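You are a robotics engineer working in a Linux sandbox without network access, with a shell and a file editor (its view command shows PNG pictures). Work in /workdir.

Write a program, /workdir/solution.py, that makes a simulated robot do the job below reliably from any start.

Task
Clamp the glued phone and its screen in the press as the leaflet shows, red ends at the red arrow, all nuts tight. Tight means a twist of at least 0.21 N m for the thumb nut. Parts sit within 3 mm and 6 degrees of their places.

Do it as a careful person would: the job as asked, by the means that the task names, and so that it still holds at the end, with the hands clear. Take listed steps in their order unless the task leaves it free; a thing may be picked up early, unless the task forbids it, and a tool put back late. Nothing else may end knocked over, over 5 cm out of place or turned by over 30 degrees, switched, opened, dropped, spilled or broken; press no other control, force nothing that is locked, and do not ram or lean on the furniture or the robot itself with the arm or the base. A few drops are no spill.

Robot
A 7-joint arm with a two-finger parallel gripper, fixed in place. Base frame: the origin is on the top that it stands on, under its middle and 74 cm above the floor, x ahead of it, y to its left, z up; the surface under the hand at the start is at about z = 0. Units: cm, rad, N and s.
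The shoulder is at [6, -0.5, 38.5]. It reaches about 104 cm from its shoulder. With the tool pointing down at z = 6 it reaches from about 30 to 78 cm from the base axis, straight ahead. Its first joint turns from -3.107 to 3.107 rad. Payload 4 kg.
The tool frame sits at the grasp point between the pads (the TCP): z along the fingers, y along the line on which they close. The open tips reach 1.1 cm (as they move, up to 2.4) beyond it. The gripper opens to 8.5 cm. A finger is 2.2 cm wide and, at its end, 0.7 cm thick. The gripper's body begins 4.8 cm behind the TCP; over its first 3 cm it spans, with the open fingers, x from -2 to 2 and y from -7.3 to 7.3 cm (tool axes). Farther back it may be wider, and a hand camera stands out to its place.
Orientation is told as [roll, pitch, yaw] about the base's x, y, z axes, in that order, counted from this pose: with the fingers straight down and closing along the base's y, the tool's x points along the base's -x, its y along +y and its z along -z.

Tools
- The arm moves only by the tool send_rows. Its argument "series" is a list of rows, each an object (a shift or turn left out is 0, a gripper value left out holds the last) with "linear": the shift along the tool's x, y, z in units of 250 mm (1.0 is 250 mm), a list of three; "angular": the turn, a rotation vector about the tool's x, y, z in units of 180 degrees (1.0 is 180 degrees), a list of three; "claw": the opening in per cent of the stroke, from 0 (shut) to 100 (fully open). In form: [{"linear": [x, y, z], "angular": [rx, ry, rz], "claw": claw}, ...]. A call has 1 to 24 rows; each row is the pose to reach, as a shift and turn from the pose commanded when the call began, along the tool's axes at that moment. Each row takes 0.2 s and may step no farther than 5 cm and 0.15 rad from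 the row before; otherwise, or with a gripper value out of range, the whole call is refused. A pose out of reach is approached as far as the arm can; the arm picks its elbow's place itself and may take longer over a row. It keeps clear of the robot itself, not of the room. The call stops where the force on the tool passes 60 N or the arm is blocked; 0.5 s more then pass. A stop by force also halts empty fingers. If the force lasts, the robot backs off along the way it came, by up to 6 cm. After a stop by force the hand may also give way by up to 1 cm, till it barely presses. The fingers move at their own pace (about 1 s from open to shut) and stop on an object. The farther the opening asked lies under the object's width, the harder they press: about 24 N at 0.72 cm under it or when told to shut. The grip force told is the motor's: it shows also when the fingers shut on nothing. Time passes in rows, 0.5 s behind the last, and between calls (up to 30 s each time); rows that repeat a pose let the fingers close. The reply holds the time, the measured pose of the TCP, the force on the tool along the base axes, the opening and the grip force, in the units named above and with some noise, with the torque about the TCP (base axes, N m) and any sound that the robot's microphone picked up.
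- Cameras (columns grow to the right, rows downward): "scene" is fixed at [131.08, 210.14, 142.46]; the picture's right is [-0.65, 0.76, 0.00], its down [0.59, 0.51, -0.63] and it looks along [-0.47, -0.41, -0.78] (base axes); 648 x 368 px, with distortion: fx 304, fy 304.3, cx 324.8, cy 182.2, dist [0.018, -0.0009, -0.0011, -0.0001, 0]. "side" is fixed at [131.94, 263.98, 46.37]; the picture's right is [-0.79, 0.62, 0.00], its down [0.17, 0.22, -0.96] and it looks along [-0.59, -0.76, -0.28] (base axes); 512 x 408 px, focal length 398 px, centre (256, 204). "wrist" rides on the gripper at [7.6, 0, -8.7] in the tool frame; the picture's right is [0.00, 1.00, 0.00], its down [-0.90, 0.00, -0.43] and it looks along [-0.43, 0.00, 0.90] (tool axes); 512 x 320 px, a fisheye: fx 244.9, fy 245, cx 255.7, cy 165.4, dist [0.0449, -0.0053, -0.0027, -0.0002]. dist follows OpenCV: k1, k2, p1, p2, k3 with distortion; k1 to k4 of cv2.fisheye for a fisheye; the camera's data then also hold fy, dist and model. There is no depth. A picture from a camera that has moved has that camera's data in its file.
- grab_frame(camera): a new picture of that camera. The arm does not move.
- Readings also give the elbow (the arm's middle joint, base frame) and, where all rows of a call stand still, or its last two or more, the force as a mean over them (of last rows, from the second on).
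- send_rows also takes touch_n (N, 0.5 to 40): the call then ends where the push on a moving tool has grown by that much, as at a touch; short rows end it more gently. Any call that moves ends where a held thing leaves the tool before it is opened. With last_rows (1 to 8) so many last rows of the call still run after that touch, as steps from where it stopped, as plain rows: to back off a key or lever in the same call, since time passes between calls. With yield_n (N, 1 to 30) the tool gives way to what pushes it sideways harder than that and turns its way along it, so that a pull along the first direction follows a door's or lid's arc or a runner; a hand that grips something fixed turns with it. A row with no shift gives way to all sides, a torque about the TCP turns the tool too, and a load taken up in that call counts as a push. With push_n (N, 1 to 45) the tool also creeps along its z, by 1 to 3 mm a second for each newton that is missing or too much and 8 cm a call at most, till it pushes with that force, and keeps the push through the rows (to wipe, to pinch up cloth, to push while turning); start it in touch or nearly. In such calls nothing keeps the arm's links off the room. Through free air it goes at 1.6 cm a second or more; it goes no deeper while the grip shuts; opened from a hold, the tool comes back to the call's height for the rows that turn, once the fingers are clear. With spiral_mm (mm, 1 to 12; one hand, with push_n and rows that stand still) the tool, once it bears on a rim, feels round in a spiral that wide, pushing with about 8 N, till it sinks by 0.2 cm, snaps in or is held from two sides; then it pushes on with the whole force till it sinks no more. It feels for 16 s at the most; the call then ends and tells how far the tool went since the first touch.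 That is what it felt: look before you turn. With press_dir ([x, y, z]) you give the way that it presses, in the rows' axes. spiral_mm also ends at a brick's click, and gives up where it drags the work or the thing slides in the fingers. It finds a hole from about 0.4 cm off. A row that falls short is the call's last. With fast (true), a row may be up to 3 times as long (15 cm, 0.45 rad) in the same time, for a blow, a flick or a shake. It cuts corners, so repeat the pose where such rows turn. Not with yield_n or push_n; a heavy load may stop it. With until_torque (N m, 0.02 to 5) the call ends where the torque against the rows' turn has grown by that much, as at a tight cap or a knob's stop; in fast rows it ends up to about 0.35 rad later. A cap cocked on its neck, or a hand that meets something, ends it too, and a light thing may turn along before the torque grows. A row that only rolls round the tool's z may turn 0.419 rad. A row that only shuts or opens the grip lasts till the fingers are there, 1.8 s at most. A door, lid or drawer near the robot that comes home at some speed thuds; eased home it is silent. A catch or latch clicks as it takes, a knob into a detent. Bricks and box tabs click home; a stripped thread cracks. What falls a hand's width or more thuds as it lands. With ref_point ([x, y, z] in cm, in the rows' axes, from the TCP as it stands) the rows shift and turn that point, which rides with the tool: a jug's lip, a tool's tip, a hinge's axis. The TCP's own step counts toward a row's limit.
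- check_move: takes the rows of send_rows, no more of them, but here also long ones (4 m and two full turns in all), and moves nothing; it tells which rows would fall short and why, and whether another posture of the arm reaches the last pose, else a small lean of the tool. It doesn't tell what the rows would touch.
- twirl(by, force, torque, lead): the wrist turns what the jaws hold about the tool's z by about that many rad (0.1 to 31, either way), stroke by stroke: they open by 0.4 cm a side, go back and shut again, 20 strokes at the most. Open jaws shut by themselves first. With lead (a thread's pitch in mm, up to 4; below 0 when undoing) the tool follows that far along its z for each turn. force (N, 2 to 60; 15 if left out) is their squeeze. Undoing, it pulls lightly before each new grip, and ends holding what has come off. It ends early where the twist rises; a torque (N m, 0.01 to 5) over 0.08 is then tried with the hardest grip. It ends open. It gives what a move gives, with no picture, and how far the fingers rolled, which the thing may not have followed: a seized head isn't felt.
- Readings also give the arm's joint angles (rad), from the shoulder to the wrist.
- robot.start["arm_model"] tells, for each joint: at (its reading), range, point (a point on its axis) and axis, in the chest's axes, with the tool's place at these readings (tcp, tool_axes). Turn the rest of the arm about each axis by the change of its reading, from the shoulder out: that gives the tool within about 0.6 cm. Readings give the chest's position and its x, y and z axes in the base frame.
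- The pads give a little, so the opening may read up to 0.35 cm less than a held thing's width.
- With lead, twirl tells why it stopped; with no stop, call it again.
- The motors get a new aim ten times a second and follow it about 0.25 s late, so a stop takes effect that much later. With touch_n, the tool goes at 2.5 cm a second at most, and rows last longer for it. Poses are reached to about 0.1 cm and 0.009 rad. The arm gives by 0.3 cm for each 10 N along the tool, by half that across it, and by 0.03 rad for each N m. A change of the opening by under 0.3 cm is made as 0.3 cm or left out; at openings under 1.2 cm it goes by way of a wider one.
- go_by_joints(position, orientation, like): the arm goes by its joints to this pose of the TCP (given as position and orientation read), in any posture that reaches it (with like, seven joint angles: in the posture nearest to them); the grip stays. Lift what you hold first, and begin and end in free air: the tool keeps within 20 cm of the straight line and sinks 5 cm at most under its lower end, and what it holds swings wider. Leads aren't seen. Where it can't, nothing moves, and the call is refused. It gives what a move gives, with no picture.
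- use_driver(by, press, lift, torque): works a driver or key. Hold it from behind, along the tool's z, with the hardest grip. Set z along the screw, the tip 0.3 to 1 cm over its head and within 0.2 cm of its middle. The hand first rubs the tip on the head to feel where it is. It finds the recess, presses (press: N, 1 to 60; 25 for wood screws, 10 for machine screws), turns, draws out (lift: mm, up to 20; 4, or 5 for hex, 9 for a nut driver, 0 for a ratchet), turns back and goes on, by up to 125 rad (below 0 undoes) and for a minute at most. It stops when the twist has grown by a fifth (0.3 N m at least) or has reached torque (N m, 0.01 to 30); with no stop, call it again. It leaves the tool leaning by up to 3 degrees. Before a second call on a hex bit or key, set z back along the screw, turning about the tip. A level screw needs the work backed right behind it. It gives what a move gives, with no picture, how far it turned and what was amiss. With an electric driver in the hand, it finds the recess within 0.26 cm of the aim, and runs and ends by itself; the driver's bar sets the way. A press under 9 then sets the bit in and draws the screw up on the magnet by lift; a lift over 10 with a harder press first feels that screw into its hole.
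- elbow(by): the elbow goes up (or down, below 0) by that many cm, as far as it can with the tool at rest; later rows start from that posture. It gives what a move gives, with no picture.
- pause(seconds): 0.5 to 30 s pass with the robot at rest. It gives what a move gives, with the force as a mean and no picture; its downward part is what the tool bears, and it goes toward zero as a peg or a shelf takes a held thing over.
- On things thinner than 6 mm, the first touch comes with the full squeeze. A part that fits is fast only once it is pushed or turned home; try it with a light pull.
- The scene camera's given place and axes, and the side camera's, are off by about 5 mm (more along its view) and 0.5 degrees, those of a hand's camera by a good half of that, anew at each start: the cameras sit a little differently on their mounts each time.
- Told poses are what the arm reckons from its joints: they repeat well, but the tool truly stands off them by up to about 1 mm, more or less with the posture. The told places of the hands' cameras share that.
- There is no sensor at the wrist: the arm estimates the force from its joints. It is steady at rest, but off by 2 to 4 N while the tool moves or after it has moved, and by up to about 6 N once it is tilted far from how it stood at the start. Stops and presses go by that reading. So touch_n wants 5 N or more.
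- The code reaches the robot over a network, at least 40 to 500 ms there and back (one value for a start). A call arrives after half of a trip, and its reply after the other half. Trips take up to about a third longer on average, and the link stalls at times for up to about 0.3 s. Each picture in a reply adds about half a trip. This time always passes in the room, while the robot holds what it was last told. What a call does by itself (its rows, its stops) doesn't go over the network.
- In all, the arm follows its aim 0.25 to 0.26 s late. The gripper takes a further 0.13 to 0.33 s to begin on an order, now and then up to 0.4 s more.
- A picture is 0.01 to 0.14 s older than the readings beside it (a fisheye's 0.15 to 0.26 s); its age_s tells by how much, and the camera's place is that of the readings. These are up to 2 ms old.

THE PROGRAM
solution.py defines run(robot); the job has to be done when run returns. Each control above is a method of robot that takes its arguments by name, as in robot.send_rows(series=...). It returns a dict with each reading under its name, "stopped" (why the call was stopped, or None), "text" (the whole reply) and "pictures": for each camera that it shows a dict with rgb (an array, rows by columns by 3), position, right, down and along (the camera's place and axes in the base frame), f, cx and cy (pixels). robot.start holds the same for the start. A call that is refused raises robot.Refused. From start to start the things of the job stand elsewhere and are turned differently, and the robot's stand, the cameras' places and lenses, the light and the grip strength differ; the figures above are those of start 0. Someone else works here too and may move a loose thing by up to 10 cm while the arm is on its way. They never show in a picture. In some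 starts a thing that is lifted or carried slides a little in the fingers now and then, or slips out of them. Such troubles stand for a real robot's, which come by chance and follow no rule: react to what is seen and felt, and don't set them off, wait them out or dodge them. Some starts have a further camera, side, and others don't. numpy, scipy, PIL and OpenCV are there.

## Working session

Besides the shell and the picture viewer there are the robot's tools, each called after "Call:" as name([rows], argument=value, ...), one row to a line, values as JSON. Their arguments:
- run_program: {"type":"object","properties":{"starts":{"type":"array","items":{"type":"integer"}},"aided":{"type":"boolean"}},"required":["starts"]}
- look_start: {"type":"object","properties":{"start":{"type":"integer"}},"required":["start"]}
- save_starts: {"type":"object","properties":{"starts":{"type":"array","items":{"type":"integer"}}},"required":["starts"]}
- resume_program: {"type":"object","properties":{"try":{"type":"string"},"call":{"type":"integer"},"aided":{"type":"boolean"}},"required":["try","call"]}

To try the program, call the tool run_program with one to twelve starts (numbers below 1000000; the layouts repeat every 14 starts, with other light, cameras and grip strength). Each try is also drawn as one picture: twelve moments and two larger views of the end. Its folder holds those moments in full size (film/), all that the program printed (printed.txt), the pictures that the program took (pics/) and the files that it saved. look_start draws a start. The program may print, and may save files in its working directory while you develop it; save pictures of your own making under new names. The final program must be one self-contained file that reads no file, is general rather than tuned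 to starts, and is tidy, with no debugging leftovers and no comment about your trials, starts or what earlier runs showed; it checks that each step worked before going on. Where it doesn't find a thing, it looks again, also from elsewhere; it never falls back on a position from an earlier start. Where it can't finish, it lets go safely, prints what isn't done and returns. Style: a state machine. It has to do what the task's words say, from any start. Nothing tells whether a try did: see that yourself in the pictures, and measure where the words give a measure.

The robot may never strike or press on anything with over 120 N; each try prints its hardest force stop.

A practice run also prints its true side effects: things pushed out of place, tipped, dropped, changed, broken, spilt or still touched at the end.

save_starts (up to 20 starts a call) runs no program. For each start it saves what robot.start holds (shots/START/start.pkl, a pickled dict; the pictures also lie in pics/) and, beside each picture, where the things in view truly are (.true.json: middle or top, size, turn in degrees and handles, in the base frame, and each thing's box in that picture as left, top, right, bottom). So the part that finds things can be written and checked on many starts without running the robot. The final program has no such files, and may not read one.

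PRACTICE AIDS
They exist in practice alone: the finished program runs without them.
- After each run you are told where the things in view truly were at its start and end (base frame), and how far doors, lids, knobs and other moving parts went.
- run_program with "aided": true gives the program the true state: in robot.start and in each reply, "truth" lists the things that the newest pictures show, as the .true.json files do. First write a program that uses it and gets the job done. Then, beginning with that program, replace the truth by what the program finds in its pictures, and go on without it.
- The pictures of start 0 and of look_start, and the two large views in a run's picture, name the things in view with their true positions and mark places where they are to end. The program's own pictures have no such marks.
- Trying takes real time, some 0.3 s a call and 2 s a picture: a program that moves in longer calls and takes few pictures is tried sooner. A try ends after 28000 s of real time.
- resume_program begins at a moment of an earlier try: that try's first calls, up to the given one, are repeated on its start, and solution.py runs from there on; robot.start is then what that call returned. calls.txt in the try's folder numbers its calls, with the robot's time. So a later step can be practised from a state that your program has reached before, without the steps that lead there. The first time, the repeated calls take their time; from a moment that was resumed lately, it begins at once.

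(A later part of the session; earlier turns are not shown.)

View /workdir/tmp/a.png

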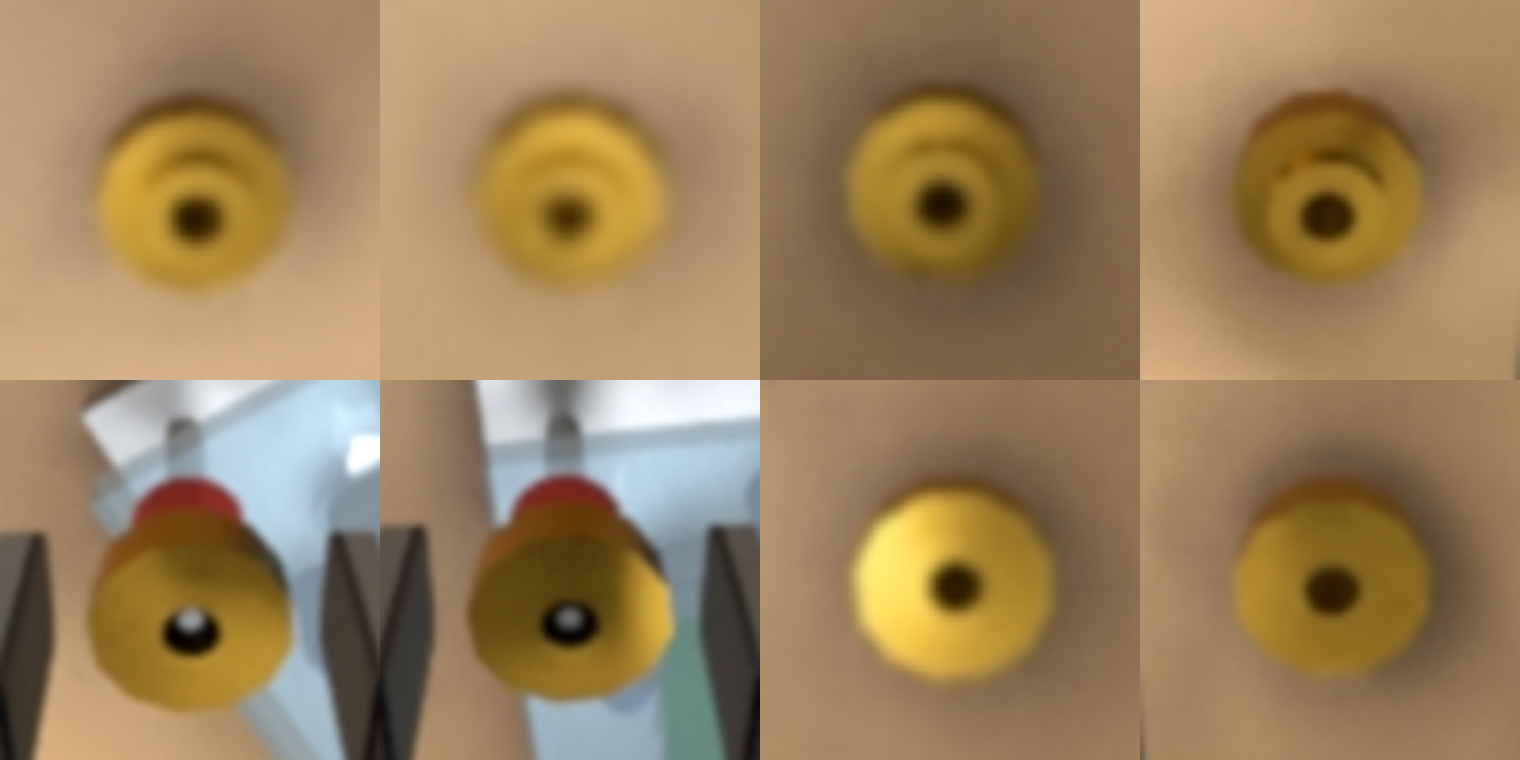

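```bash
cd /workdir && cat > tmp/ctx <<'EOF'
#!/bin/sh
# ctx RUN pattern before after [nth] : log around a match
L=$(grep -n "$2" /workdir/runs/$1/log.txt | sed -n "${5:-1}p" | cut -d: -f1)
sed -n "$((L-$3)),$((L+$4))p" /workdir/runs/$1/log.txt | sed -e 's/; the commanded.*//' -e 's/send_rows//' -e 's/the force on the tool changed by as much as was asked/TOUCH/' -e "s/'touch_n': /t/" -e 's/, /,/g' -e 's/-0\.0\([],]\)/0\1/g' -e 's/\.0\([],]\)/\1/g' -e 's/ ([0-9]*s)//; s/ left [0-9]*//; s/ t [0-9]* \[/ [/' | cut -c1-${W:-170}
EOF
chmod +x tmp/ctx; for k in 1 2 3 4; do tmp/ctx 024_start58 "missed the screen" 5 0 $k; done; echo; W=260 tmp/ctx 024_start61 "turns too hard" 8 12; echo; tmp/ctx 024_start59 "missed the bush" 14 10
```

```text
  fit screen v83x2 s=0.97 d=[0.01,0,0.07] r=[0.1,-0.5,-0.1] z=0.08 err [-0.04,0.04,0.13] yaw -0.1 tilt 0.5/0
  fit screen v83x2 s=0.97 d=[-0.01,0,0.01] r=[0,0,0] z=0.01 err [-0.05,0.04,0.06] yaw -0.1 tilt 0.0/0
  #368  {t10} [58.84,49.23,3.45] F [-2,1,2] g 0.1 op 7.81 
  #369  {t8} [58.79,49.22,1.93] F [-1,0,1] g 0.1 op 7.81 
  #370  {'claw': 57} [58.94,49.31,2.26] F [0,1,4] g 0.8 op 4.96 
AFTER_SETBACK #370 screen the fingers missed the screen
  fit screen v88x2 s=0.97 d=[0.07,0.01,0.13] r=[0.4,-0.5,-0.1] z=0.15 err [-0.04,0.06,0.2] yaw 0.1 tilt 0.6/0
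  fit screen v88x2 s=0.97 d=[-0.05,-0.01,0.02] r=[0,0,0.1] z=0.02 err [-0.08,0.05,0.07] yaw 0.1 tilt 0.0/0
  #390  {t10} [58.41,50.5,3.48] F [-1,0,2] g 0.0 op 7.76 
  #391  {t8} [58.43,50.59,1.88] F [0,0,1] g 0.0 op 7.76 
  #392  {'claw': 57} [58.56,50.7,2.24] F [-1,1,5] g 0.9 op 4.88 
AFTER_SETBACK #392 screen the fingers missed the screen
  fit screen v109x2 s=0.71 d=[-0.01,0,0.03] r=[-0.1,0.3,0] z=4.36 err [-0.16,-0.08,0.31] yaw 0.1 tilt 7.6/9
  fit screen v109x2 s=0.35 d=[0.05,0.17,0] r=[0,0,0.4] z=3.12 err [-0.1,0.09,-0.93] yaw 0.5 tilt 0.0/9
  #486  {t10} [56.86,20.81,7.6] F [-1,0,2] g 0.0 op 7.81 
  #487  {t8} [57.04,20.81,6.11] F [-2,0,2] g 0.0 op 7.81 
  #488  {'claw': 57} [57.05,21.04,6.55] F [-3,2,6] g 1.7 op 4.99 
AFTER_SETBACK #488 screen the fingers missed the screen
  fit screen v121x2 s=0.86 d=[0.02,0.03,0.08] r=[0.1,-0.5,-0.1] z=0.09 err [-0.15,0.04,0.14] yaw 0.6 tilt 0.5/0
  fit screen v121x2 s=0.86 d=[-0.01,-0.01,0.01] r=[0,0,0] z=0.01 err [-0.16,0.02,0.06] yaw 0.6 tilt 0.0/0
  #536  {t10} [44.1,29.16,3.4] F [-2,-1,2] g 0.1 op 7.81 
  #537  {t8} [44.13,29.17,1.89] F [-1,0,2] g 0.2 op 7.81 
  #538  {'claw': 57} [44.32,29.29,2.29] F [-1,2,7] g 2.0 op 4.93 
AFTER_SETBACK #538 screen the fingers missed the screen

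  #903  {'claw': 49} [35.17,14.57,13.45] F [0,-1,0] g 0.2 op 4.28 
  fit base v198x1 s=0.81 d=[0.12,0.35,0.01] r=[0,0,-0.2] z=-0.03 err [0,0.16,-0.03] yaw -0.7 tilt 0.0/0
  fit nut v198x1 s=0.62 d=[-0.01,-0.02,-0.06] r=[0,0,0] z=6.69 err [-0.07,0.07,-0.06] yaw 0.0 tilt 0.0/0
  fit nut v198x1 s=0.64 d=[0,-0.03,-0.73] r=[0,0,0] z=6.74 err [-0.06,0.06,-0.01] yaw 0.0 tilt 0.0/0
  fit nut v198x1 s=0.64 d=[-0.01,-0.02,-0.03] r=[0,0,0] z=6.69 err [-0.07,0.07,-0.06] yaw 0.0 tilt 0.0/0
  #910  {t10} [46.72,-1.85,9.3] F [-1,-1,1] g 0.0 op 4.28 
  move cost 0.2 at [46.6,-2.2,9.4] lean 0 q [-0.5,0.8,-0.6,2,0.8,0.7,-1.1] 
SCREW #910 
  #911 twirl {'by': 6.283185307179586,'force': 60,'torque': 0.4,'lead': 1.25} [47.15,-1.95,9.81] F [1,1,2] g 0.1 op 6.4 it turns too hard,or the strokes slip,at about 0.34 N m 3.944 4 [-0.06,0.2,-0.05] [-0.014,0.002,2.541] [-0.18,0.75,-0.17,1.98,0.26,0.42,-0.7
AFTER_SETBACK #911  it turns too hard,or the strokes slip,at about 0.34 N m
RECOVER #911 
  #912  {'claw': 49} [47.15,-1.95,9.8] F [1,1,2] g 0.1 op 4.2 
  #913   [46.63,-2.2,13.37] F [0,1,-3] g 0.0 op 4.2 
CHOOSE #913 
EXAMINE #913 
  things []
  missing {} walls 2 seated 19 
CHOOSE #922 
REACH_NUT #922 
  #923  {'claw': 49} [47.18,-1.11,15.98] F [0,0,1] g 0.0 op 4.2 
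  fit base v202x1 s=0.78 d=[-0.02,0.02,0] r=[0,0,0.1] z=0.01 err [-0.04,0.07,0.01] yaw -0.9 tilt 0.0/0

CHOOSE #646 bush
  move cost 0.6 at [28.1,31.6,8.2] lean 12 q [0.9,0.7,0,1.9,-0.2,0.7,-0.4] 
CHOOSE #646 bush
  move cost 0.4 at [69.5,27.5,2.7] lean 0 q [0.4,1.2,0,0.7,0,1.3,1.2] 
TAKE #646 bush
  #647  {'claw': 46} [28.16,31.55,12.38] F [0,1,0] g 0.0 op 3.89 
  fit bush v147x1 s=1.00 d=[0,-0.01,0] r=[0,0,0.1] z=-0.00 err [-0.03,0.11,0] yaw 0.0 tilt 0.0/0
  fit bush v147x1 s=1.00 d=[0,0,0] r=[0,0,0.1] z=-0.00 err [-0.02,0.11,0] yaw 0.0 tilt 0.0/0
  #652  {t10} [69.46,27.49,7.01] F [1,1,0] g 0.1 op 3.89 
  fit bush v148x1 s=0.91 d=[0.03,-0.02,0] r=[0,0,0.2] z=-0.00 err [0,0.08,0] yaw 0.0 tilt 0.0/0
  fit bush v148x2 s=0.95 d=[-0.01,0.01,0] r=[0,0,0] z=0.00 err [-0.01,0.09,0] yaw 0.0 tilt 0.0/0
  #655  {t10} [69.51,27.52,4.29] F [0,1,1] g 0.0 op 3.89 
  #656  {t8} [69.48,27.45,2.69] F [1,0,0] g 0.2 op 3.89 
  #657  {'claw': 12} [69.45,27.5,2.67] F [1,0,0] g 0.1 op 0.96 
AFTER_SETBACK #657 bush the fingers missed the bush
RECOVER #657 bush
  #658  {'claw': 46} [69.45,27.49,2.79] F [1,0,1] g 0.0 op 3.89 
  #659   [69.51,27.4,13.63] F [0,0,0] g 0.1 op 3.89 
CHOOSE #659 bush
EXAMINE #659 bush
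  things [('bush',[74.9,21.7,0.7],0,'err [0.01,0.06,0] yaw 0.0 tilt 0.0/0')]
  missing {} walls 2 seated 14 
CHOOSE #669 bush
  move cost 0.4 at [74.9,21.7,2.7] lean 0 q [0.3,1.3,0,0.3,0,1.5,-0.3] 
TAKE #669 bush
```

```bash
cd /workdir && tmp/ctx 024_start66 "plate does not go" 14 3;  tmp/ctx 024_start66 "bush does not go" 14 14; grep -h "fit plate" runs/02[34]_start*/log.txt | grep -E "z=9\.[0-4]" | awk '{print $4,$(NF-6),$(NF-5),$(NF-4),$(NF-2),$NF}' | paste -sd'|' | cut -c1-1500
```

```text
  #385  {'claw': 26} [60.51,39.14,4.31] F [-2,0,2] g 32.9 op 3.15 
  #386   [60.56,37.82,14.99] F [0,1,-3] g 33.1 op 3.15 
CARRY #386 plate
  fit plate v93x1 s=0.69 d=[-0.02,0.06,-0.11] r=[-0.4,0.5,1] z=10.58 err [0.13,0.3,-0.02] yaw 0.7 tilt 1.0/0
  move cost 0.1 at [31.7,26.3,8.6] lean 12 q [0.9,0.7,0,1.9,0.1,0.7,0.3] 
SEAT #391 plate
  fit plate v94x1 s=0.61 d=[0,-0.03,-0.06] r=[0.1,-0.1,0.1] z=9.74 err [0,-0.19,-0.16] yaw 0.8 tilt 0.1/1
  fit base v94x1 s=0.68 d=[0.01,-0.01,-0.02] r=[0,0,0] z=-0.03 err [0.01,0.13,-0.03] yaw -0.2 tilt 0.0/0
  #394  {t10} [31.69,26.29,13.47] F [0,-1,-2] g 32.8 op 3.15 
  fit plate v95x1 s=0.62 d=[-0.01,-0.03,-0.03] r=[-0.2,0,0] z=9.10 err [0,-0.24,-0.2] yaw 0.7 tilt 0.1/1
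  fit base v95x1 s=0.69 d=[-0.02,-0.03,-0.01] r=[0,0,-0.1] z=-0.04 err [-0.01,0.1,-0.04] yaw -0.3 tilt 0.0/0
  #397  {t10} [31.61,26.37,13.09] F [0,-1,-3] g 32.4 op 3.15 
  #398  {t10} [31.74,26.33,11.93] F [1,-1,-1] g 33.4 op 3.15 stopped in row 12: TOUCH
  fit plate v96x1 s=0.72 d=[-0.06,-0.16,-0.06] r=[-0.4,0.4,-0.9] z=7.54 err [-0.01,-0.39,-0.26] yaw 0.1 tilt 0.7/2
AFTER_SETBACK #400 plate the plate does not go down to its seat
RECOVER #400 plate
  #401   [31.64,26.32,13.96] F [1,-1,-4] g 33.2 op 3.15 
CARRY #401 plate
  #526   [71.8,28.49,13.75] F [0,0,0] g 30.5 op 1.85 
CARRY #526 bush
  fit bush v125x1 s=1.00 d=[-0.01,0.03,0.06] r=[-0.4,-0.1,0] z=10.90 err [0.14,0,0] yaw 0.0 tilt 0.6/0
  move cost 0.5 at [22.5,30.3,8.1] lean 12 q [1.1,0.7,0,2,0.2,0.6,0.3] 
SEAT #531 bush
  fit bush v126x1 s=0.77 d=[0,-0.02,0] r=[0,0,0] z=9.81 err [-0.01,0,-0.09] yaw 0.0 tilt 0.1/1
  fit base v126x1 s=0.80 d=[-0.08,-0.12,0.03] r=[0,0,0.1] z=-0.07 err [-0.01,0.05,-0.07] yaw -0.2 tilt 0.0/0
  #534  {t10} [22.29,30.18,11.91] F [0,0,0] g 30.2 op 1.85 
  fit bush v127x1 s=1.00 d=[0,-0.04,-0.01] r=[-0.5,0,0] z=9.11 err [0.01,-0.01,-0.09] yaw 0.0 tilt 0.5/1
  fit base v127x1 s=0.83 d=[-0.02,0.01,0.04] r=[0,0,-0.1] z=-0.03 err [-0.03,0.06,-0.03] yaw -0.3 tilt 0.0/0
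  #537  {t10} [22.4,30.26,11.51] F [0,0,0] g 30.2 op 1.85 
  #538  {t6} [22.4,30.18,8.79] F [0,-1,2] g 30.1 op 1.85 stopped in row 21: TOUCH
  #539  {'push_n': 6} [22.38,30.17,8.42] F [0,-1,2] g 30.4 op 1.85 
  fit bush v128x1 s=0.81 d=[0,0.01,0.03] r=[-0.6,0,0] z=5.64 err [-0.02,-0.01,-0.06] yaw 0.0 tilt 0.8/1
AFTER_SETBACK #541 bush the bush does not go down to its seat
RECOVER #541 bush
  #542   [22.45,30.38,12.67] F [0,0,0] g 30.3 op 1.85 
CARRY #542 bush
  fit bush v129x1 s=0.84 d=[0,0,-0.04] r=[0.1,0,0] z=9.78 err [0.06,-0.03,-0.12] yaw 0.0 tilt 0.7/1
  move cost 0.5 at [22.4,30.2,8.2] lean 11 q [1.1,0.7,0,2,0,0.6,0] 
SEAT #545 bush
  fit bush v130x1 s=1.00 d=[0.01,0.02,0.03] r=[0,0,0] z=9.81 err [-0.02,-0.03,-0.09] yaw 0.0 tilt 0.1/1
  fit base v130x1 s=0.80 d=[0.02,0.03,0.01] r=[0,0,-0.1] z=-0.02 err [-0.01,0.09,-0.02] yaw -0.4 tilt 0.0/0
  #548  {t10} [22.45,30.19,11.98] F [1,0,1] g 30.5 op 1.85 
  fit bush v131x1 s=1.00 d=[-0.01,-0.01,0.01] r=[0.1,-0.1,0] z=9.22 err [-0.03,-0.04,-0.08] yaw 0.0 tilt 0.1/1
  fit base v131x1 s=0.76 d=[-0.01,0,0.01] r=[0,0,0] z=-0.01 err [-0.01,0.09,-0.01] yaw -0.4 tilt 0.0/0
  #551  {t10} [22.45,30.19,11.48] F [0,1,0] g 31.0 op 1.85 
  #552  {t6} [22.46,30.15,10.52] F [0,0,1] g 30.5 op 1.85 stopped in row 9: TOUCH
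  #553  {'push_n': 6} [22.46,30.14,10.08] F [-1,-2,2] g 30.3 op 1.85 
s=0.66 [-0.14, -0.07, -0.17] 0.9 0.3/2|s=0.75 [0.03, 0.03, -0.03] 0.6 0.3/0|s=0.75 [0.1, -0.08, -0.07] -0.4 0.2/1|s=0.50 [0.01, 0.06, -0.08] 0.0 0.3/0|s=0.81 [-0.07, -0.13, -0.0] -0.8 0.8/1|s=0.69 [-0.07, -0.02, -0.08] 0.3 0.2/0|s=0.72 [-0.13, -0.08, -0.02] -0.5 0.1/0|s=0.53 [-0.09, 0.06, -0.04] 0.7 0.0/0|s=0.64 [0.01, 0.03, 0.01] 0.5 0.3/0|s=0.55 [0.02, -0.1, -0.06] 0.2 0.1/0|s=0.54 [-0.02, 0.06, -0.01] 0.3 0.3/0|s=0.70 [-0.04, -0.01, -0.04] -0.1 0.2/0|s=0.55 [-0.03, 0.07, -0.0] 0.5 0.3/0|s=0.62 [0.14, -0.04, -0.05] -0.0 0.3/1|s=0.66 [-0.3, 0.1, -0.05] -0.1 0.3/1|s=0.83 [-0.02, 0.0, -0.01] 0.1 0.4/1|s=0.86 [-0.03, -0.08, -0.03] 0.2 0.4/0|s=0.66 [-0.1, -0.03, 0.01] -0.3 0.5/0|s=0.73 [-0.05, -0.06, -0.03] -0.3 0.3/0|s=0.62 [-0.08, 0.03, 0.03] -0.4 0.3/1|s=0.82 [-0.01, -0.03, -0.07] 0.3 0.2/0|s=0.59 [0.01, -0.09, 0.03] 0.7 0.1/0|s=0.62 [0.0, -0.24, -0.2] 0.7 0.1/1|s=0.83 [-0.01, 0.08, -0.0] -0.1 0.2/0|s=0.78 [0.04, 0.02, -0.04] -0.0 0.2/0
```

```bash
cd /workdir; wc -l dev/src/*; cat dev/src/00_head.py dev/src/10_geometry.py dev/src/20_robot.py
```

```text
    34 dev/src/00_head.py
   139 dev/src/10_geometry.py
   145 dev/src/20_robot.py
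   184 dev/src/30_arm.py
   127 dev/src/40_camera.py
   101 dev/src/45_fit.py
    55 dev/src/50_room.py
   292 dev/src/55_things.py
   255 dev/src/60_bench.py
   287 dev/src/70_plan.py
   538 dev/src/80_job.py
  2157 total
"""Clamps a glued phone and its screen in the repair press, in the leaflet's order.

The wrist camera surveys the table and measures every part before it is taken and before it
is set down. Lengths are in cm, angles in rad, and poses are 4 x 4 matrices in the base frame.
"""
import contextlib
import copy
import heapq
import itertools
import math
from dataclasses import dataclass
from functools import cached_property

import cv2
import numpy as np
from scipy.optimize import linprog
from scipy.spatial.transform import Rotation

X, Y, Z = np.eye(3)
SIGNS = np.array(list(itertools.product((-1, 1), repeat=3)))


class Trouble(Exception):
    """A step did not work out; the state machine decides how to go on."""


class Dropped(Trouble):
    """The held part has left the fingers."""


class Moved(Trouble):
    """A part no longer lies where it was seen."""


# ---------------------------------------------------------------------------- geometry

def shift(vector):
    vector = np.asarray(vector, float)
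    pose = np.broadcast_to(np.eye(4), vector.shape[:-1] + (4, 4)).copy()
    pose[..., :3, 3] = vector
    return pose


def turn(vector):
    vector = np.asarray(vector, float)
    pose = shift(np.zeros_like(vector))
    pose[..., :3, :3] = Rotation.from_rotvec(vector.reshape(-1, 3)).as_matrix().reshape(vector.shape + (3,))
    return pose


def about(axis, angle):
    return turn(np.multiply.outer(angle, axis))


def level(x, y, z, yaw):
    return shift([x, y, z]) @ about(Z, yaw)


def yaw_of(pose):
    return np.arctan2(pose[..., 1, 0], pose[..., 0, 0])


def tilt_of(pose):
    """The angle between the pose's z axis and the vertical, either way up."""
    return np.arccos(np.clip(np.abs(pose[..., 2, 2]), 0, 1))


def rotation_of(pose):
    return Rotation.from_matrix(pose[..., :3, :3].reshape(-1, 3, 3)).as_rotvec().reshape(pose.shape[:-2] + (3,))


def invert(pose):
    return np.linalg.inv(pose)


def apply(pose, points):
    return np.asarray(points, float) @ np.swapaxes(pose[..., :3, :3], -1, -2) + pose[..., None, :3, 3]


def norm(vectors):
    return np.linalg.norm(vectors, axis=-1)


def unit(vectors):
    return vectors / np.maximum(norm(vectors), 1e-9)[..., None]


def apart(a, b):
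    """The level distance between two poses."""
    return norm(a[..., :2, 3] - b[..., :2, 3])


def between(a, b, fractions):
    """Poses on the straight way from a to b."""
    moved = shift(np.multiply.outer(fractions, b[:3, 3] - a[:3, 3]))
    return moved @ a @ about(rotation_of(invert(a) @ b), fractions)


def grid(*axes):
    return np.stack(np.meshgrid(*axes, indexing='ij'), -1).reshape(-1, len(axes)).astype(float)


DOWNWARD = about(X, math.pi)


@dataclass
class Solid:
    """A box whose upright edges are rounded off outward by a radius; without a box, a cylinder."""
    pose: np.ndarray
    half: tuple
    radius: float = 0.0

    @classmethod
    def span(cls, x, y, z, radius=0.0):
        ends = np.array([x, y, z], float)
        return cls(shift(ends.mean(1)), tuple(np.ptp(ends, axis=1) / 2), radius)

    @classmethod
    def rod(cls, x, y, z, radius):
        return cls.span((x, x), (y, y), z, radius)

    def moved(self, pose):
        return Solid(pose @ self.pose, self.half, self.radius)

    @property
    def extent(self):
        return np.array(self.half) + (self.radius, self.radius, 0)

    @property
    def top(self):
        return self.pose[2, 3] + np.abs(self.pose[2, :3]) @ self.extent

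    def corners(self):
        return apply(self.pose, SIGNS * self.extent)

    def skin(self):
        """Points round the upper and the lower rim."""
        rim = about(Z, np.arange(32) * math.pi / 16 + 0.01)[:, :3, 0]
        rim = np.sign(rim) * self.half + rim * self.radius
        rim = np.r_[rim, (rim + np.roll(rim, 1, 0)) / 2]
        return apply(self.pose, np.r_[rim - self.half[2] * Z, rim + self.half[2] * Z])

    def beads(self, spacing):
        """Points along the upright edges and the rims, as rows of x, y, z and radius."""
        half = np.array(self.half) if self.radius < 1.2 else self.extent * (0.8, 0.8, 1)
        radius = self.radius if self.radius < 1.2 else 0.0
        half[2] = max(half[2] - radius * 0.7, 0)
        points = grid(*(np.linspace(-h, h, math.ceil(2 * h / spacing) + 1) for h in half))
        points = points[(np.abs(points) > half - 1e-6).sum(1) >= 2]
        return np.c_[apply(self.pose, points), np.full(len(points), radius)]

    def distance(self, points):
        """From points to the surface, below 0 inside."""
        out = np.abs((points - self.pose[:3, 3]) @ self.pose[:3, :3]) - self.half
        x, y, z = out[..., 0], out[..., 1], out[..., 2]
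        side = np.hypot(np.maximum(x, 0), np.maximum(y, 0)) + np.minimum(np.maximum(x, y), 0) - self.radius
        return np.hypot(np.maximum(side, 0), np.maximum(z, 0)) + np.minimum(np.maximum(side, z), 0)

    def hides(self, eye, points):
        """Whether the solid lies between the eye and each point; its own surface it does not hide."""
        origin = (eye - self.pose[:3, 3]) @ self.pose[:3, :3]
        way = (points - eye) @ self.pose[:3, :3] + 1e-9
        extent = self.extent - 0.06
        near, far = (-extent - origin) / way, (extent - origin) / way
        enter, leave = np.minimum(near, far).max(-1), np.maximum(near, far).min(-1)
        if not any(self.half[:2]):
            square = (way[..., :2] ** 2).sum(-1)
            middle = -(way[..., :2] @ origin[:2]) / square
            depth = np.sqrt(np.maximum(middle ** 2 - (origin[:2] @ origin[:2] - extent[0] ** 2) / square, 0))
            enter, leave = np.maximum(enter, middle - depth), np.minimum(leave, middle + depth)
        return (enter < leave) & (enter < 1) & (leave > 0)


# ---------------------------------------------------------------------------- the robot's body

STROKE = 8.52
STAND = [
    Solid.span((-9.1, 11.9), (-13, 21.5), (7, 10)),
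    Solid.rod(0, 0, (0, 7), 12),
    Solid.rod(6, 0, (10, 43), 4.7),
    Solid.rod(-6, 17, (10, 11.5), 4.5),
    Solid.rod(-6, 17, (10, 88), 2.6),
    Solid.rod(-3.5, 19, (77, 89), 7),
]


def tip_reach(opening):
    """How far the finger tips stand out beyond the TCP."""
    return float(np.interp(opening, (0, 1.72, 3.44, 5.12, 6.85, 8.53), (2.39, 2.4, 2.31, 2.06, 1.68, 1.08)))


def finger_solids(opening):
    inner, tip = opening / 2, tip_reach(opening)
    links = [(1.1, inner, inner + 0.7, tip - 3.75, tip),
             (0.8, inner, inner + 1.3, tip - 4.0, tip - 0.55),
             (1.55, inner, inner + 2.0, tip - 5.0, tip - 3.7),
             (2.0, inner * 0.8, min(7.7, inner + 3.6), tip - 6.0, tip - 4.3),
             (2.0, inner * 0.5, min(7.7, inner + 5.0), -5.6, tip - 5.6)]
    return [Solid.span((-x, x), (side * y0, side * y1), (z0, z1)) for x, y0, y1, z0, z1 in links for side in (-1, 1)]


PALM = [
    Solid.span((-2.2, 2.2), (-7.5, 7.5), (-10.5, -5.0)),
    Solid.rod(0, 0, (-18, -8.5), 4.5),
    Solid.span((-6.0, -3), (-2.2, 2.2), (-12.7, -8.3)),
    Solid.span((3.7, 10.4), (-2.3, 2.3), (-13.2, -8.2)),
    Solid.span((3.5, 8.6), (-5, 5), (-17.8, -13.9)),
]


def finger_tips(opening):
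    return np.vstack([solid.corners() for solid in finger_solids(opening)[:2]])


def hand_height(tools, opening):
    """How high the hand is at its lowest, the finger tips apart."""
    corners = np.vstack([solid.corners() for solid in finger_solids(opening)[4:] + PALM])
    return (tools[:, 2, :3] @ corners.T).min(1) + tools[:, 2, 3]


class Kinematics:
    """The seven joints as screws, with a shoulder-elbow-wrist formula to start the solving from."""

    def __init__(self, start):
        model = start['arm_model']
        chest = shift(start['chest position'])
        chest[:3, :3] = Rotation.from_matrix(np.array(start['chest axes']).T).as_matrix()
        tool = shift(model['tcp'])
        tool[:3, :3] = Rotation.from_matrix(np.array(model['tool_axes']).T).as_matrix()
        self.low, self.high = np.array(model['range']).T
        self.axes, self.points = unit(np.array(model['axis'])) @ chest[:3, :3].T, apply(chest, model['point'])
        self.tool = chest @ tool
        self.tool, self.axes, self.points = self.forward(-np.array(model['at']))
        self.shoulder = np.r_[self.points[0, :2], self.points[1, 2]]
        self.lengths = np.diff([*self.points[1::2, 2], self.tool[2, 3]])

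    def forward(self, joints):
        """The tool's pose, and each joint's axis and a point on it."""
        pose, axes, points = shift(np.zeros(joints.shape[:-1] + (3,))), [], []
        for axis, point, angle in zip(self.axes, self.points, np.moveaxis(joints, -1, 0)):
            axes.append(pose[..., :3, :3] @ axis)
            points.append(pose[..., :3, :3] @ point + pose[..., :3, 3])
            screw = np.zeros((4, 4))
            screw[:3, :3] = np.cross(np.eye(3), axis)
            screw[:3, 3] = np.cross(point, axis)
            angle = np.asarray(angle)[..., None, None]
            pose = pose @ (np.eye(4) + np.sin(angle) * screw + (1 - np.cos(angle)) * (screw @ screw))
        return pose @ self.tool, np.stack(axes, -2), np.stack(points, -2)

    def posture(self, tools, swivel):
        """Rough joint angles, with the elbow swung out by swivel."""
        upper, lower, hand = self.lengths
        wrist = tools[:, :3, 3] - hand * tools[:, :3, 2] - self.shoulder
        elbow = np.arccos(np.clip((norm(wrist) ** 2 - upper ** 2 - lower ** 2) / (2 * upper * lower), -1, 0.99))
        lean = np.arccos(unit(wrist)[:, 2]) - np.arctan2(lower * np.sin(elbow), upper + lower * np.cos(elbow))
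        arm = turn(unit(wrist) * np.reshape(swivel, (-1, 1))) @ about(Z, np.arctan2(wrist[:, 1], wrist[:, 0])) @ about(Y, lean)
        rest = np.swapaxes((arm @ about(Y, elbow))[:, :3, :3], 1, 2) @ tools[:, :3, :3] @ self.tool[:3, :3].T

        def split(m):
            return np.arctan2(m[:, 1, 2], m[:, 0, 2]), np.arccos(np.clip(m[:, 2, 2], -1, 1)), np.arctan2(m[:, 2, 1], -m[:, 2, 0])

        (a, b, c), (d, e, f) = split(arm), split(rest)
        return np.stack([a, b, -c, elbow, -d, e, -f], -1)

    def solve(self, tools, joints, steps=4, spare=0.05):
        """Joint angles for the tool poses, starting from those given, and which of them reach."""
        for step in range(steps + 1):
            joints = np.clip(joints, self.low + spare, self.high - spare)
            poses, axes, points = self.forward(joints)
            error = np.concatenate([tools[..., :3, 3] - poses[..., :3, 3], 30 * rotation_of(tools @ invert(poses))], -1)
            if step < steps:
                columns = np.concatenate([np.cross(axes, poses[..., None, :3, 3] - points), 30 * axes], -1)
                gram = np.swapaxes(columns, -1, -2) @ columns + np.eye(6)
                change = (columns @ np.linalg.solve(gram, error[..., None]))[..., 0]
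                joints = joints + change / np.maximum(1, np.abs(change).max(-1, keepdims=True) / 0.4)
        return joints, norm(error) < 0.15

    def beads(self, joints):
        """Spheres that cover the upper arm, the forearm and the wrist."""
        tools, _, points = self.forward(joints)
        knots = np.stack([points[..., 1, :], points[..., 3, :], points[..., 5, :], tools[..., :3, 3] - 18 * tools[..., :3, 2]], -2)
        places = np.r_[np.linspace(0.45, 1, 6), np.linspace(1, 2, 8)[1:], np.linspace(2, 3, 4)[1:]]
        radii = np.interp(places, (0.45, 1, 1.4, 2, 3), (5.5, 7.5, 5.2, 6.2, 4.8))
        return np.maximum(1 - np.abs(places[:, None] - np.arange(4)), 0) @ knots, radii


class Space:
    """Tells how near the hand, with what it holds, and the arm come to the things around."""

    def __init__(self, kinematics, solids, opening, load=()):
        self.kinematics, self.solids = kinematics, solids
        self.hand = finger_solids(opening) + PALM + list(load)
        self.hand_beads = np.vstack([solid.beads(2.5) for solid in self.hand])
        self.thin = np.vstack([solid.beads(0.8 if solid.radius else 2.5) for solid in solids if max(solid.half) < 25])

    def hand_gap(self, tools, far=4.0):
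        """The least distance, up to far, for each tool pose."""
        gaps = np.full(len(tools), far)
        centres = tools[:, :3, 3] - 5 * tools[:, :3, 2]
        beads = apply(tools, self.hand_beads[:, :3])
        for solid in self.solids:
            near = solid.distance(centres) < 17 + far
            if near.any() and solid.extent[:2].max() > 1.2:
                gaps[near] = np.minimum(gaps[near], (solid.distance(beads[near]) - self.hand_beads[:, 3]).min(1))
        index, bead = np.nonzero(norm(centres[:, None] - self.thin[:, :3]) < 17 + far)
        local = np.einsum('nji,nj->ni', tools[index, :3, :3], self.thin[bead, :3] - tools[index, :3, 3])
        for solid in self.hand:
            np.minimum.at(gaps, index, solid.distance(local) - self.thin[bead, 3])
        return gaps

    def arm_gap(self, joints):
        beads, radii = self.kinematics.beads(joints)
        return np.min([(solid.distance(beads) - radii).min(-1) for solid in self.solids if max(solid.half) > 1.2], axis=0)

    def gap(self, joints):
        return np.minimum(self.hand_gap(self.kinematics.forward(joints)[0]), self.arm_gap(joints))
```

```bash
cd /workdir; cat dev/src/30_arm.py dev/src/40_camera.py
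```

```text
# ---------------------------------------------------------------------------- motion

UPRIGHT_TOOL = np.diag([-1.0, 1.0, -1.0, 1.0])
SWIVELS = (0, 0.4, -0.4, 0.8, -0.8, 1.2, -1.2)
LEAST_BEND = 0.22  # of the wrist, which is singular when straight
LONGEST_SWING = (0.7,) * 6 + (2.0,)  # for each joint, in one call
MAST_BEARING = 2.1  # the first joint does not get the arm past the camera mast


def is_usable(joints):
    return (joints[..., 5] > LEAST_BEND) & (joints[..., 0] < MAST_BEARING)


class Arm:
    """Moves the robot and keeps its latest readings."""

    def __init__(self, robot):
        self.robot = robot
        self.kinematics = Kinematics(robot.start)
        self.random = np.random.default_rng(0)
        self.note(robot.start)

    def note(self, reply, may_stop=False):
        """Takes over a reply's readings; returns why the call was stopped, where a stop is in order."""
        self.pose = shift(reply['position']) @ turn(Rotation.from_euler('xyz', reply['orientation']).as_rotvec()) @ UPRIGHT_TOOL
        self.joints = np.array(reply['joint angles'])
        self.opening = reply['opening']
        stopped = reply.get('stopped')
        if stopped and 'left the tool' in stopped:
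            raise Dropped(stopped)
        if stopped and not may_stop:
            raise Trouble(stopped)
        return stopped

    def radius(self, points):
        """The level distance from the shoulder."""
        return norm((points - self.kinematics.shoulder)[..., :2])

    def is_at(self, target, within=0.6):
        return norm(self.pose[:3, 3] - target[:3, 3]) < within

    def rest(self, seconds=0.5):
        self.note(self.robot.pause(seconds=seconds))

    def send(self, poses, opening=None, **options):
        claw = {} if opening is None else {'claw': float(np.clip(100 * opening / STROKE, 0, 100))}
        rows = [{'linear': (step[:3, 3] / 25).tolist(), 'angular': (rotation_of(step) / math.pi).tolist(), **claw}
                for step in invert(self.pose) @ np.asarray(poses)]
        return self.note(self.robot.send_rows(series=rows, **options), may_stop=bool(options))

    def stroke(self, target, stride, **options):
        """Sends the tool straight to the target; returns whether a touch, if one was asked for, ended the move."""
        step = invert(self.pose) @ target
        count = math.ceil(max(norm(step[:3, 3]) / stride, norm(rotation_of(step)) / 0.08, 1))
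        poses = between(self.pose, target, np.arange(1, count + 1) / count)
        return any(self.send(poses[first:first + 24], **options) for first in range(0, count, 24))

    def glide(self, target, stride=1.5, **options):
        """The same, and makes sure that the tool gets there unless it touches."""
        for _ in range(2):
            if self.stroke(target, stride, **options):
                return True
            if not self.is_at(target):
                self.rest(1.0)
            if self.is_at(target):
                return False
        raise Trouble('the arm fell short')

    def haul(self, pull):
        """Draws something heavy along. The arm gives under the load, so it goes in short strokes and by what it measures."""
        start = self.pose
        for _ in range(math.ceil(norm(pull) / 0.6) + 3):
            left = norm(pull) - (self.pose - start)[:3, 3] @ unit(pull)
            if left < 0.2 or self.stroke(shift(min(left, 0.6) * unit(pull)) @ self.pose, 0.3, touch_n=30):
                return

    def grip(self, opening):
        self.send([self.pose] * 2, opening)

    def pressing(self, force):
        """The options that make a call push straight down."""
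        return {'push_n': force, 'press_dir': (-self.pose[2, :3]).tolist()}

    def press(self, force):
        self.send([self.pose] * 4, **self.pressing(force))

    def feel_for_hole(self):
        self.send([self.pose] * 3, spiral_mm=4, **self.pressing(10))

    def twirl(self, angle, torque, lead):
        """Turns what is between the fingers; returns whether the torque was reached, and how far they rolled."""
        reply = self.robot.twirl(by=float(angle), force=60, torque=torque, lead=lead)
        firm = 'torque asked for' in (reply.get('stopped') or '')
        self.note(reply, may_stop=firm or angle < 0)
        return firm, reply['fingers rolled']

    def postures(self, tools, space, spare=0.05):
        """The handiest posture for each tool pose and its cost, which is infinite where there is none."""
        every, swivel = np.repeat(tools, len(SWIVELS), 0), np.tile(SWIVELS, len(tools))
        joints = self.kinematics.posture(every, swivel)
        cost = np.full(len(every), np.inf)
        likely = np.flatnonzero((np.abs(joints) < self.kinematics.high + 0.05).all(1))
        if len(likely):
            joints[likely], reached = self.kinematics.solve(every[likely], joints[likely], spare=spare)
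            room = (self.kinematics.high - np.abs(joints[likely])).clip(max=1)
            gap = space.arm_gap(joints[likely])
            strain = 3 * (np.maximum(0, (0.6, 0.3, 0.6, 0.08, 0.9, 0.3, 0.9) - room) ** 2).sum(1) + 0.2 * np.maximum(0, 5 - gap)
            strain += 0.5 * np.abs(swivel[likely]) + 4 * np.maximum(0, 0.5 - joints[likely, 5])
            cost[likely] = np.where(reached & (gap > 0.5) & is_usable(joints[likely]), strain, np.inf)
        cost, joints = cost.reshape(len(tools), -1), joints.reshape(len(tools), -1, 7)
        return joints[np.arange(len(tools)), cost.argmin(1)], cost.min(1)

    def route(self, goal, space):
        """Postures that lead from here to the goal clear of everything, by a lazy search over raised waypoints."""
        kinematics, count = self.kinematics, 60
        ends = np.array([self.joints, goal])
        end_places, end_gaps = kinematics.forward(ends)[0][:, :3, 3], space.gap(ends)
        share = np.r_[0, 0, 0, 1, 1, 1, self.random.uniform(0, 1, count).round(1)][:, None]
        seeds = ends[0] + share * (ends[1] - ends[0])
        lifts = np.r_[[Z * height for height in (4, 10, 20) * 2], self.random.uniform((-15, -15, 3), (15, 15, 30), (count, 3))]
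        tools = shift(lifts) @ kinematics.forward(seeds)[0]
        seeds[6:] += self.random.normal(0, 0.4, (count, 7)) * (0, 0, 1, 0, 1, 0, 0)
        vias = kinematics.solve(tools, seeds, steps=6, spare=0.1)[0]
        nodes = np.r_[ends, vias[is_usable(vias) & (space.gap(vias) > min(*end_gaps, 2.0))]]
        places = kinematics.forward(nodes)[0][:, :3, 3]
        lengths = norm((nodes[:, None] - nodes) * (20, 20, 12, 15, 8, 8, 3)) + norm(places[:, None] - places) + 6

        def is_free(a, b):
            path = np.linspace(nodes[a], nodes[b], int(lengths[a, b] / 2.2) + 2)
            away = norm(kinematics.forward(path)[0][:, None, :3, 3] - end_places)
            return (space.gap(path) >= np.minimum(1.8, (end_gaps - 0.15 + 0.1 * away).min(1))).all()

        queue, done = [(lengths[0, 1], 0.0, [0])], set()
        while queue:
            _, cost, path = heapq.heappop(queue)
            if path[-1] in done or (len(path) > 1 and not is_free(*path[-2:])):
                continue
            if path[-1] == 1:
                return nodes[path]
            done.add(path[-1])
            for node in set(range(len(nodes))) - done:
                total = cost + lengths[path[-1], node]
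                heapq.heappush(queue, (total + lengths[node, 1], total, path + [node]))
        return None

    def swing(self, joints):
        """Goes to a posture near by; returns whether the arm got there by its joints, and not just the tool by rows."""
        tools = self.kinematics.forward(np.linspace(self.joints, joints, 4)[1:])[0]
        angles = Rotation.from_matrix((tools[-1] @ UPRIGHT_TOOL)[:3, :3]).as_euler('xyz')
        try:
            self.note(self.robot.go_by_joints(position=tools[-1, :3, 3].tolist(), orientation=angles.tolist(), like=joints.tolist()))
            return True
        except self.robot.Refused:
            for tool in tools:
                self.glide(tool)
            return False

    def unflip(self, space):
        """Bends the wrist, which rows may leave bent the wrong way, back to its usual side; rises first if that needs room."""
        for _ in range(4):
            path = np.linspace(self.joints, np.r_[self.joints[:5], 0.5, self.joints[6]], 25)[1:]
            raised = shift(8 * Z) @ self.pose
            if space.gap(path).min() > 1:
                self.send(self.kinematics.forward(path)[0])
            elif space.hand_gap(raised[None])[0] > 1:
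                self.glide(raised)
            if self.joints[5] > 0:
                return

    def travel(self, goal, space):
        """Goes to a posture on a way that is free."""
        for _ in range(6):
            if self.joints[5] < 0:
                self.unflip(space)
            if (route := self.route(goal, space)) is None:
                continue
            stops = [joints for start, end in zip(route, route[1:])
                     for joints in np.linspace(start, end, math.floor((np.abs(end - start) / LONGEST_SWING).max()) + 2)[1:]]
            if all(self.swing(joints) for joints in filter(is_usable, stops[:-1])):
                self.swing(goal)
                return
        raise Trouble('there is no free way for the arm')


# ---------------------------------------------------------------------------- the wrist camera

TABLE_COLOUR = np.array([1.22, 1.0, 0.75])


def ramp(values, zero, one):
    return np.clip((values - zero) / (one - zero), 0, 1)


def told_place(picture):
    axes = np.stack([picture['right'], picture['down'], picture['along']], 1)
    return shift(picture['position']) @ turn(Rotation.from_matrix(axes).as_rotvec())


class Camera:
    """The fisheye lens, its place on the hand and its colour balance."""

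    def __init__(self, picture, tool):
        self.focal = np.array([picture['f'], picture['fy']])
        self.centre = np.array([picture['cx'], picture['cy']])
        self.bend = np.r_[picture['dist'][::-1], 1]
        self.size = np.array(picture['rgb'].shape[1::-1])
        self.mount = invert(tool) @ told_place(picture)
        self.correction = np.eye(4)
        self.gain = TABLE_COLOUR / (185, 148, 105)
        self.masks = {}

    def pixels(self, points):
        """Where points in the camera's own frame show."""
        off = np.maximum(norm(points[..., :2]), 1e-9)
        angle = np.minimum(np.arctan2(off, points[..., 2]), 1.6)
        return points[..., :2] * (angle * np.polyval(self.bend, angle ** 2) / off)[..., None] * self.focal + self.centre

    @cached_property
    def rays(self):
        """Where the pixels of a picture of half the size look, in the camera's own frame."""
        flat = (grid(*(np.arange(0.5, size, 2) for size in self.size[::-1]))[:, ::-1] - self.centre) / self.focal
        angles = np.linspace(0, 1.5, 100)
        angle = np.interp(norm(flat), angles * np.polyval(self.bend, angles ** 2), angles)
        return np.c_[unit(flat) * np.sin(angle)[:, None], np.cos(angle)]

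    def mask(self, opening):
        """1 where the picture shows the room, 0 on the fingers and outside the lens's circle."""
        key = round(opening, 1), self.correction.tobytes()
        if key not in self.masks:
            circle = cv2.circle(np.zeros(self.size[::-1], np.uint8), self.centre.astype(int).tolist(), int(1.1 * self.focal[0]), 1, -1)
            hand = finger_solids(opening) + [PALM[0].moved(shift([-0.4, 0, -0.1]))]
            self.masks[key] = self.uncovered(hand) * cv2.erode(circle, np.ones((9, 9)), borderValue=0)
        return self.masks[key]

    def uncovered(self, solids):
        """1 where the picture is clear of these solids, which ride with the tool."""
        eye = self.mount @ self.correction
        hidden = np.any([solid.hides(eye[:3, 3], apply(eye, 50 * self.rays)) for solid in solids], axis=0)
        mask = cv2.resize(np.float32(~hidden).reshape(self.size[1] // 2, -1), self.size.tolist(), interpolation=cv2.INTER_NEAREST)
        return cv2.erode(mask, np.ones((7, 7)))

    def balance(self, views):
        """Scales the colours so that the table's wood gets its known colour."""
        colours = np.vstack([view.rgb[view.mask > 0][::7] for view in views]).astype(float)
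        red, green, blue = colours.T
        warmth = (red - blue) / (red + blue + 1)
        wood = colours[(warmth > 0.19) & (warmth < 0.42) & (np.abs(2 * green - red - blue) < 0.4 * (red - blue)) & (red > 60)]
        unclipped = wood[wood[:, 0] < 0.96 * np.percentile(red, 99.5)]
        if len(unclipped) > 500:
            tint = np.median(unclipped / unclipped[:, 1:2], 0)
            self.gain = TABLE_COLOUR / (tint * np.median(wood[:, 1]))


def sample(image, pixels):
    """The image's values at pixel positions of any shape, 0 outside."""
    flat = pixels.reshape(-1, 2).astype(np.float32)
    padded = np.resize(flat, (-(-len(flat) // 1024), 1024, 2))
    values = cv2.remap(image, padded, None, cv2.INTER_LINEAR)
    return values.reshape((-1,) + image.shape[2:])[:len(flat)].reshape(pixels.shape[:-1] + image.shape[2:])


class View:
    """One picture, with the place that it was taken from."""

    def __init__(self, camera, picture, tool, opening):
        self.camera, self.tool, self.opening = camera, tool, opening
        self.rgb, self.told = picture['rgb'], told_place(picture)
        self.mask = camera.mask(opening)

    @property
    def eye(self):
        return self.told @ self.camera.correction

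    def without(self, load):
        """The same picture with what the hand holds left out."""
        view = copy.copy(self)
        view.mask = self.mask * self.camera.uncovered(load)
        return view

    def pixels(self, points):
        eye = self.eye
        return self.camera.pixels((points - eye[:3, 3]) @ eye[:3, :3])

    def shows(self, points, blockers=()):
        seen = sample(self.mask, self.pixels(points)) > 0.99
        for solid in blockers:
            seen &= ~solid.hides(self.eye[:3, 3], points)
        return seen

    @cached_property
    def colours(self):
        return cv2.GaussianBlur(self.rgb.astype(np.float32), (0, 0), 0.6) * self.camera.gain.astype(np.float32)

    @cached_property
    def shades(self):
        """How well each pixel fits each named colour, from 0 to 1."""
        red, green, blue = np.moveaxis(self.colours + 0.03, -1, 0)
        u, v = np.log(red / green), np.log(green / blue)
        neutral = ramp(np.abs(u), 0.14, 0.08) * ramp(np.abs(v), 0.2, 0.13)
        return {
            'wood': ramp(np.abs(u - 0.2), 0.22, 0.12) * ramp(v, 0.12, 0.19) * ramp(v, 0.55, 0.4),
            'blue': ramp(v, -0.32, -0.44),
            'navy': ramp(v, -0.03, -0.1),
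            'red': ramp(u, 0.38, 0.6) * ramp(v, 0.5, 0.35),
            'green': ramp(u, -0.3, -0.55) * ramp(v, 0.1, 0.25),
            'brass': ramp(v - u, 0.17, 0.35) * ramp(u, -0.2, -0.1),
            'pale': neutral * ramp(green, 0.5, 0.7),
            'dark': ramp(green, 0.62, 0.42),
        }
```

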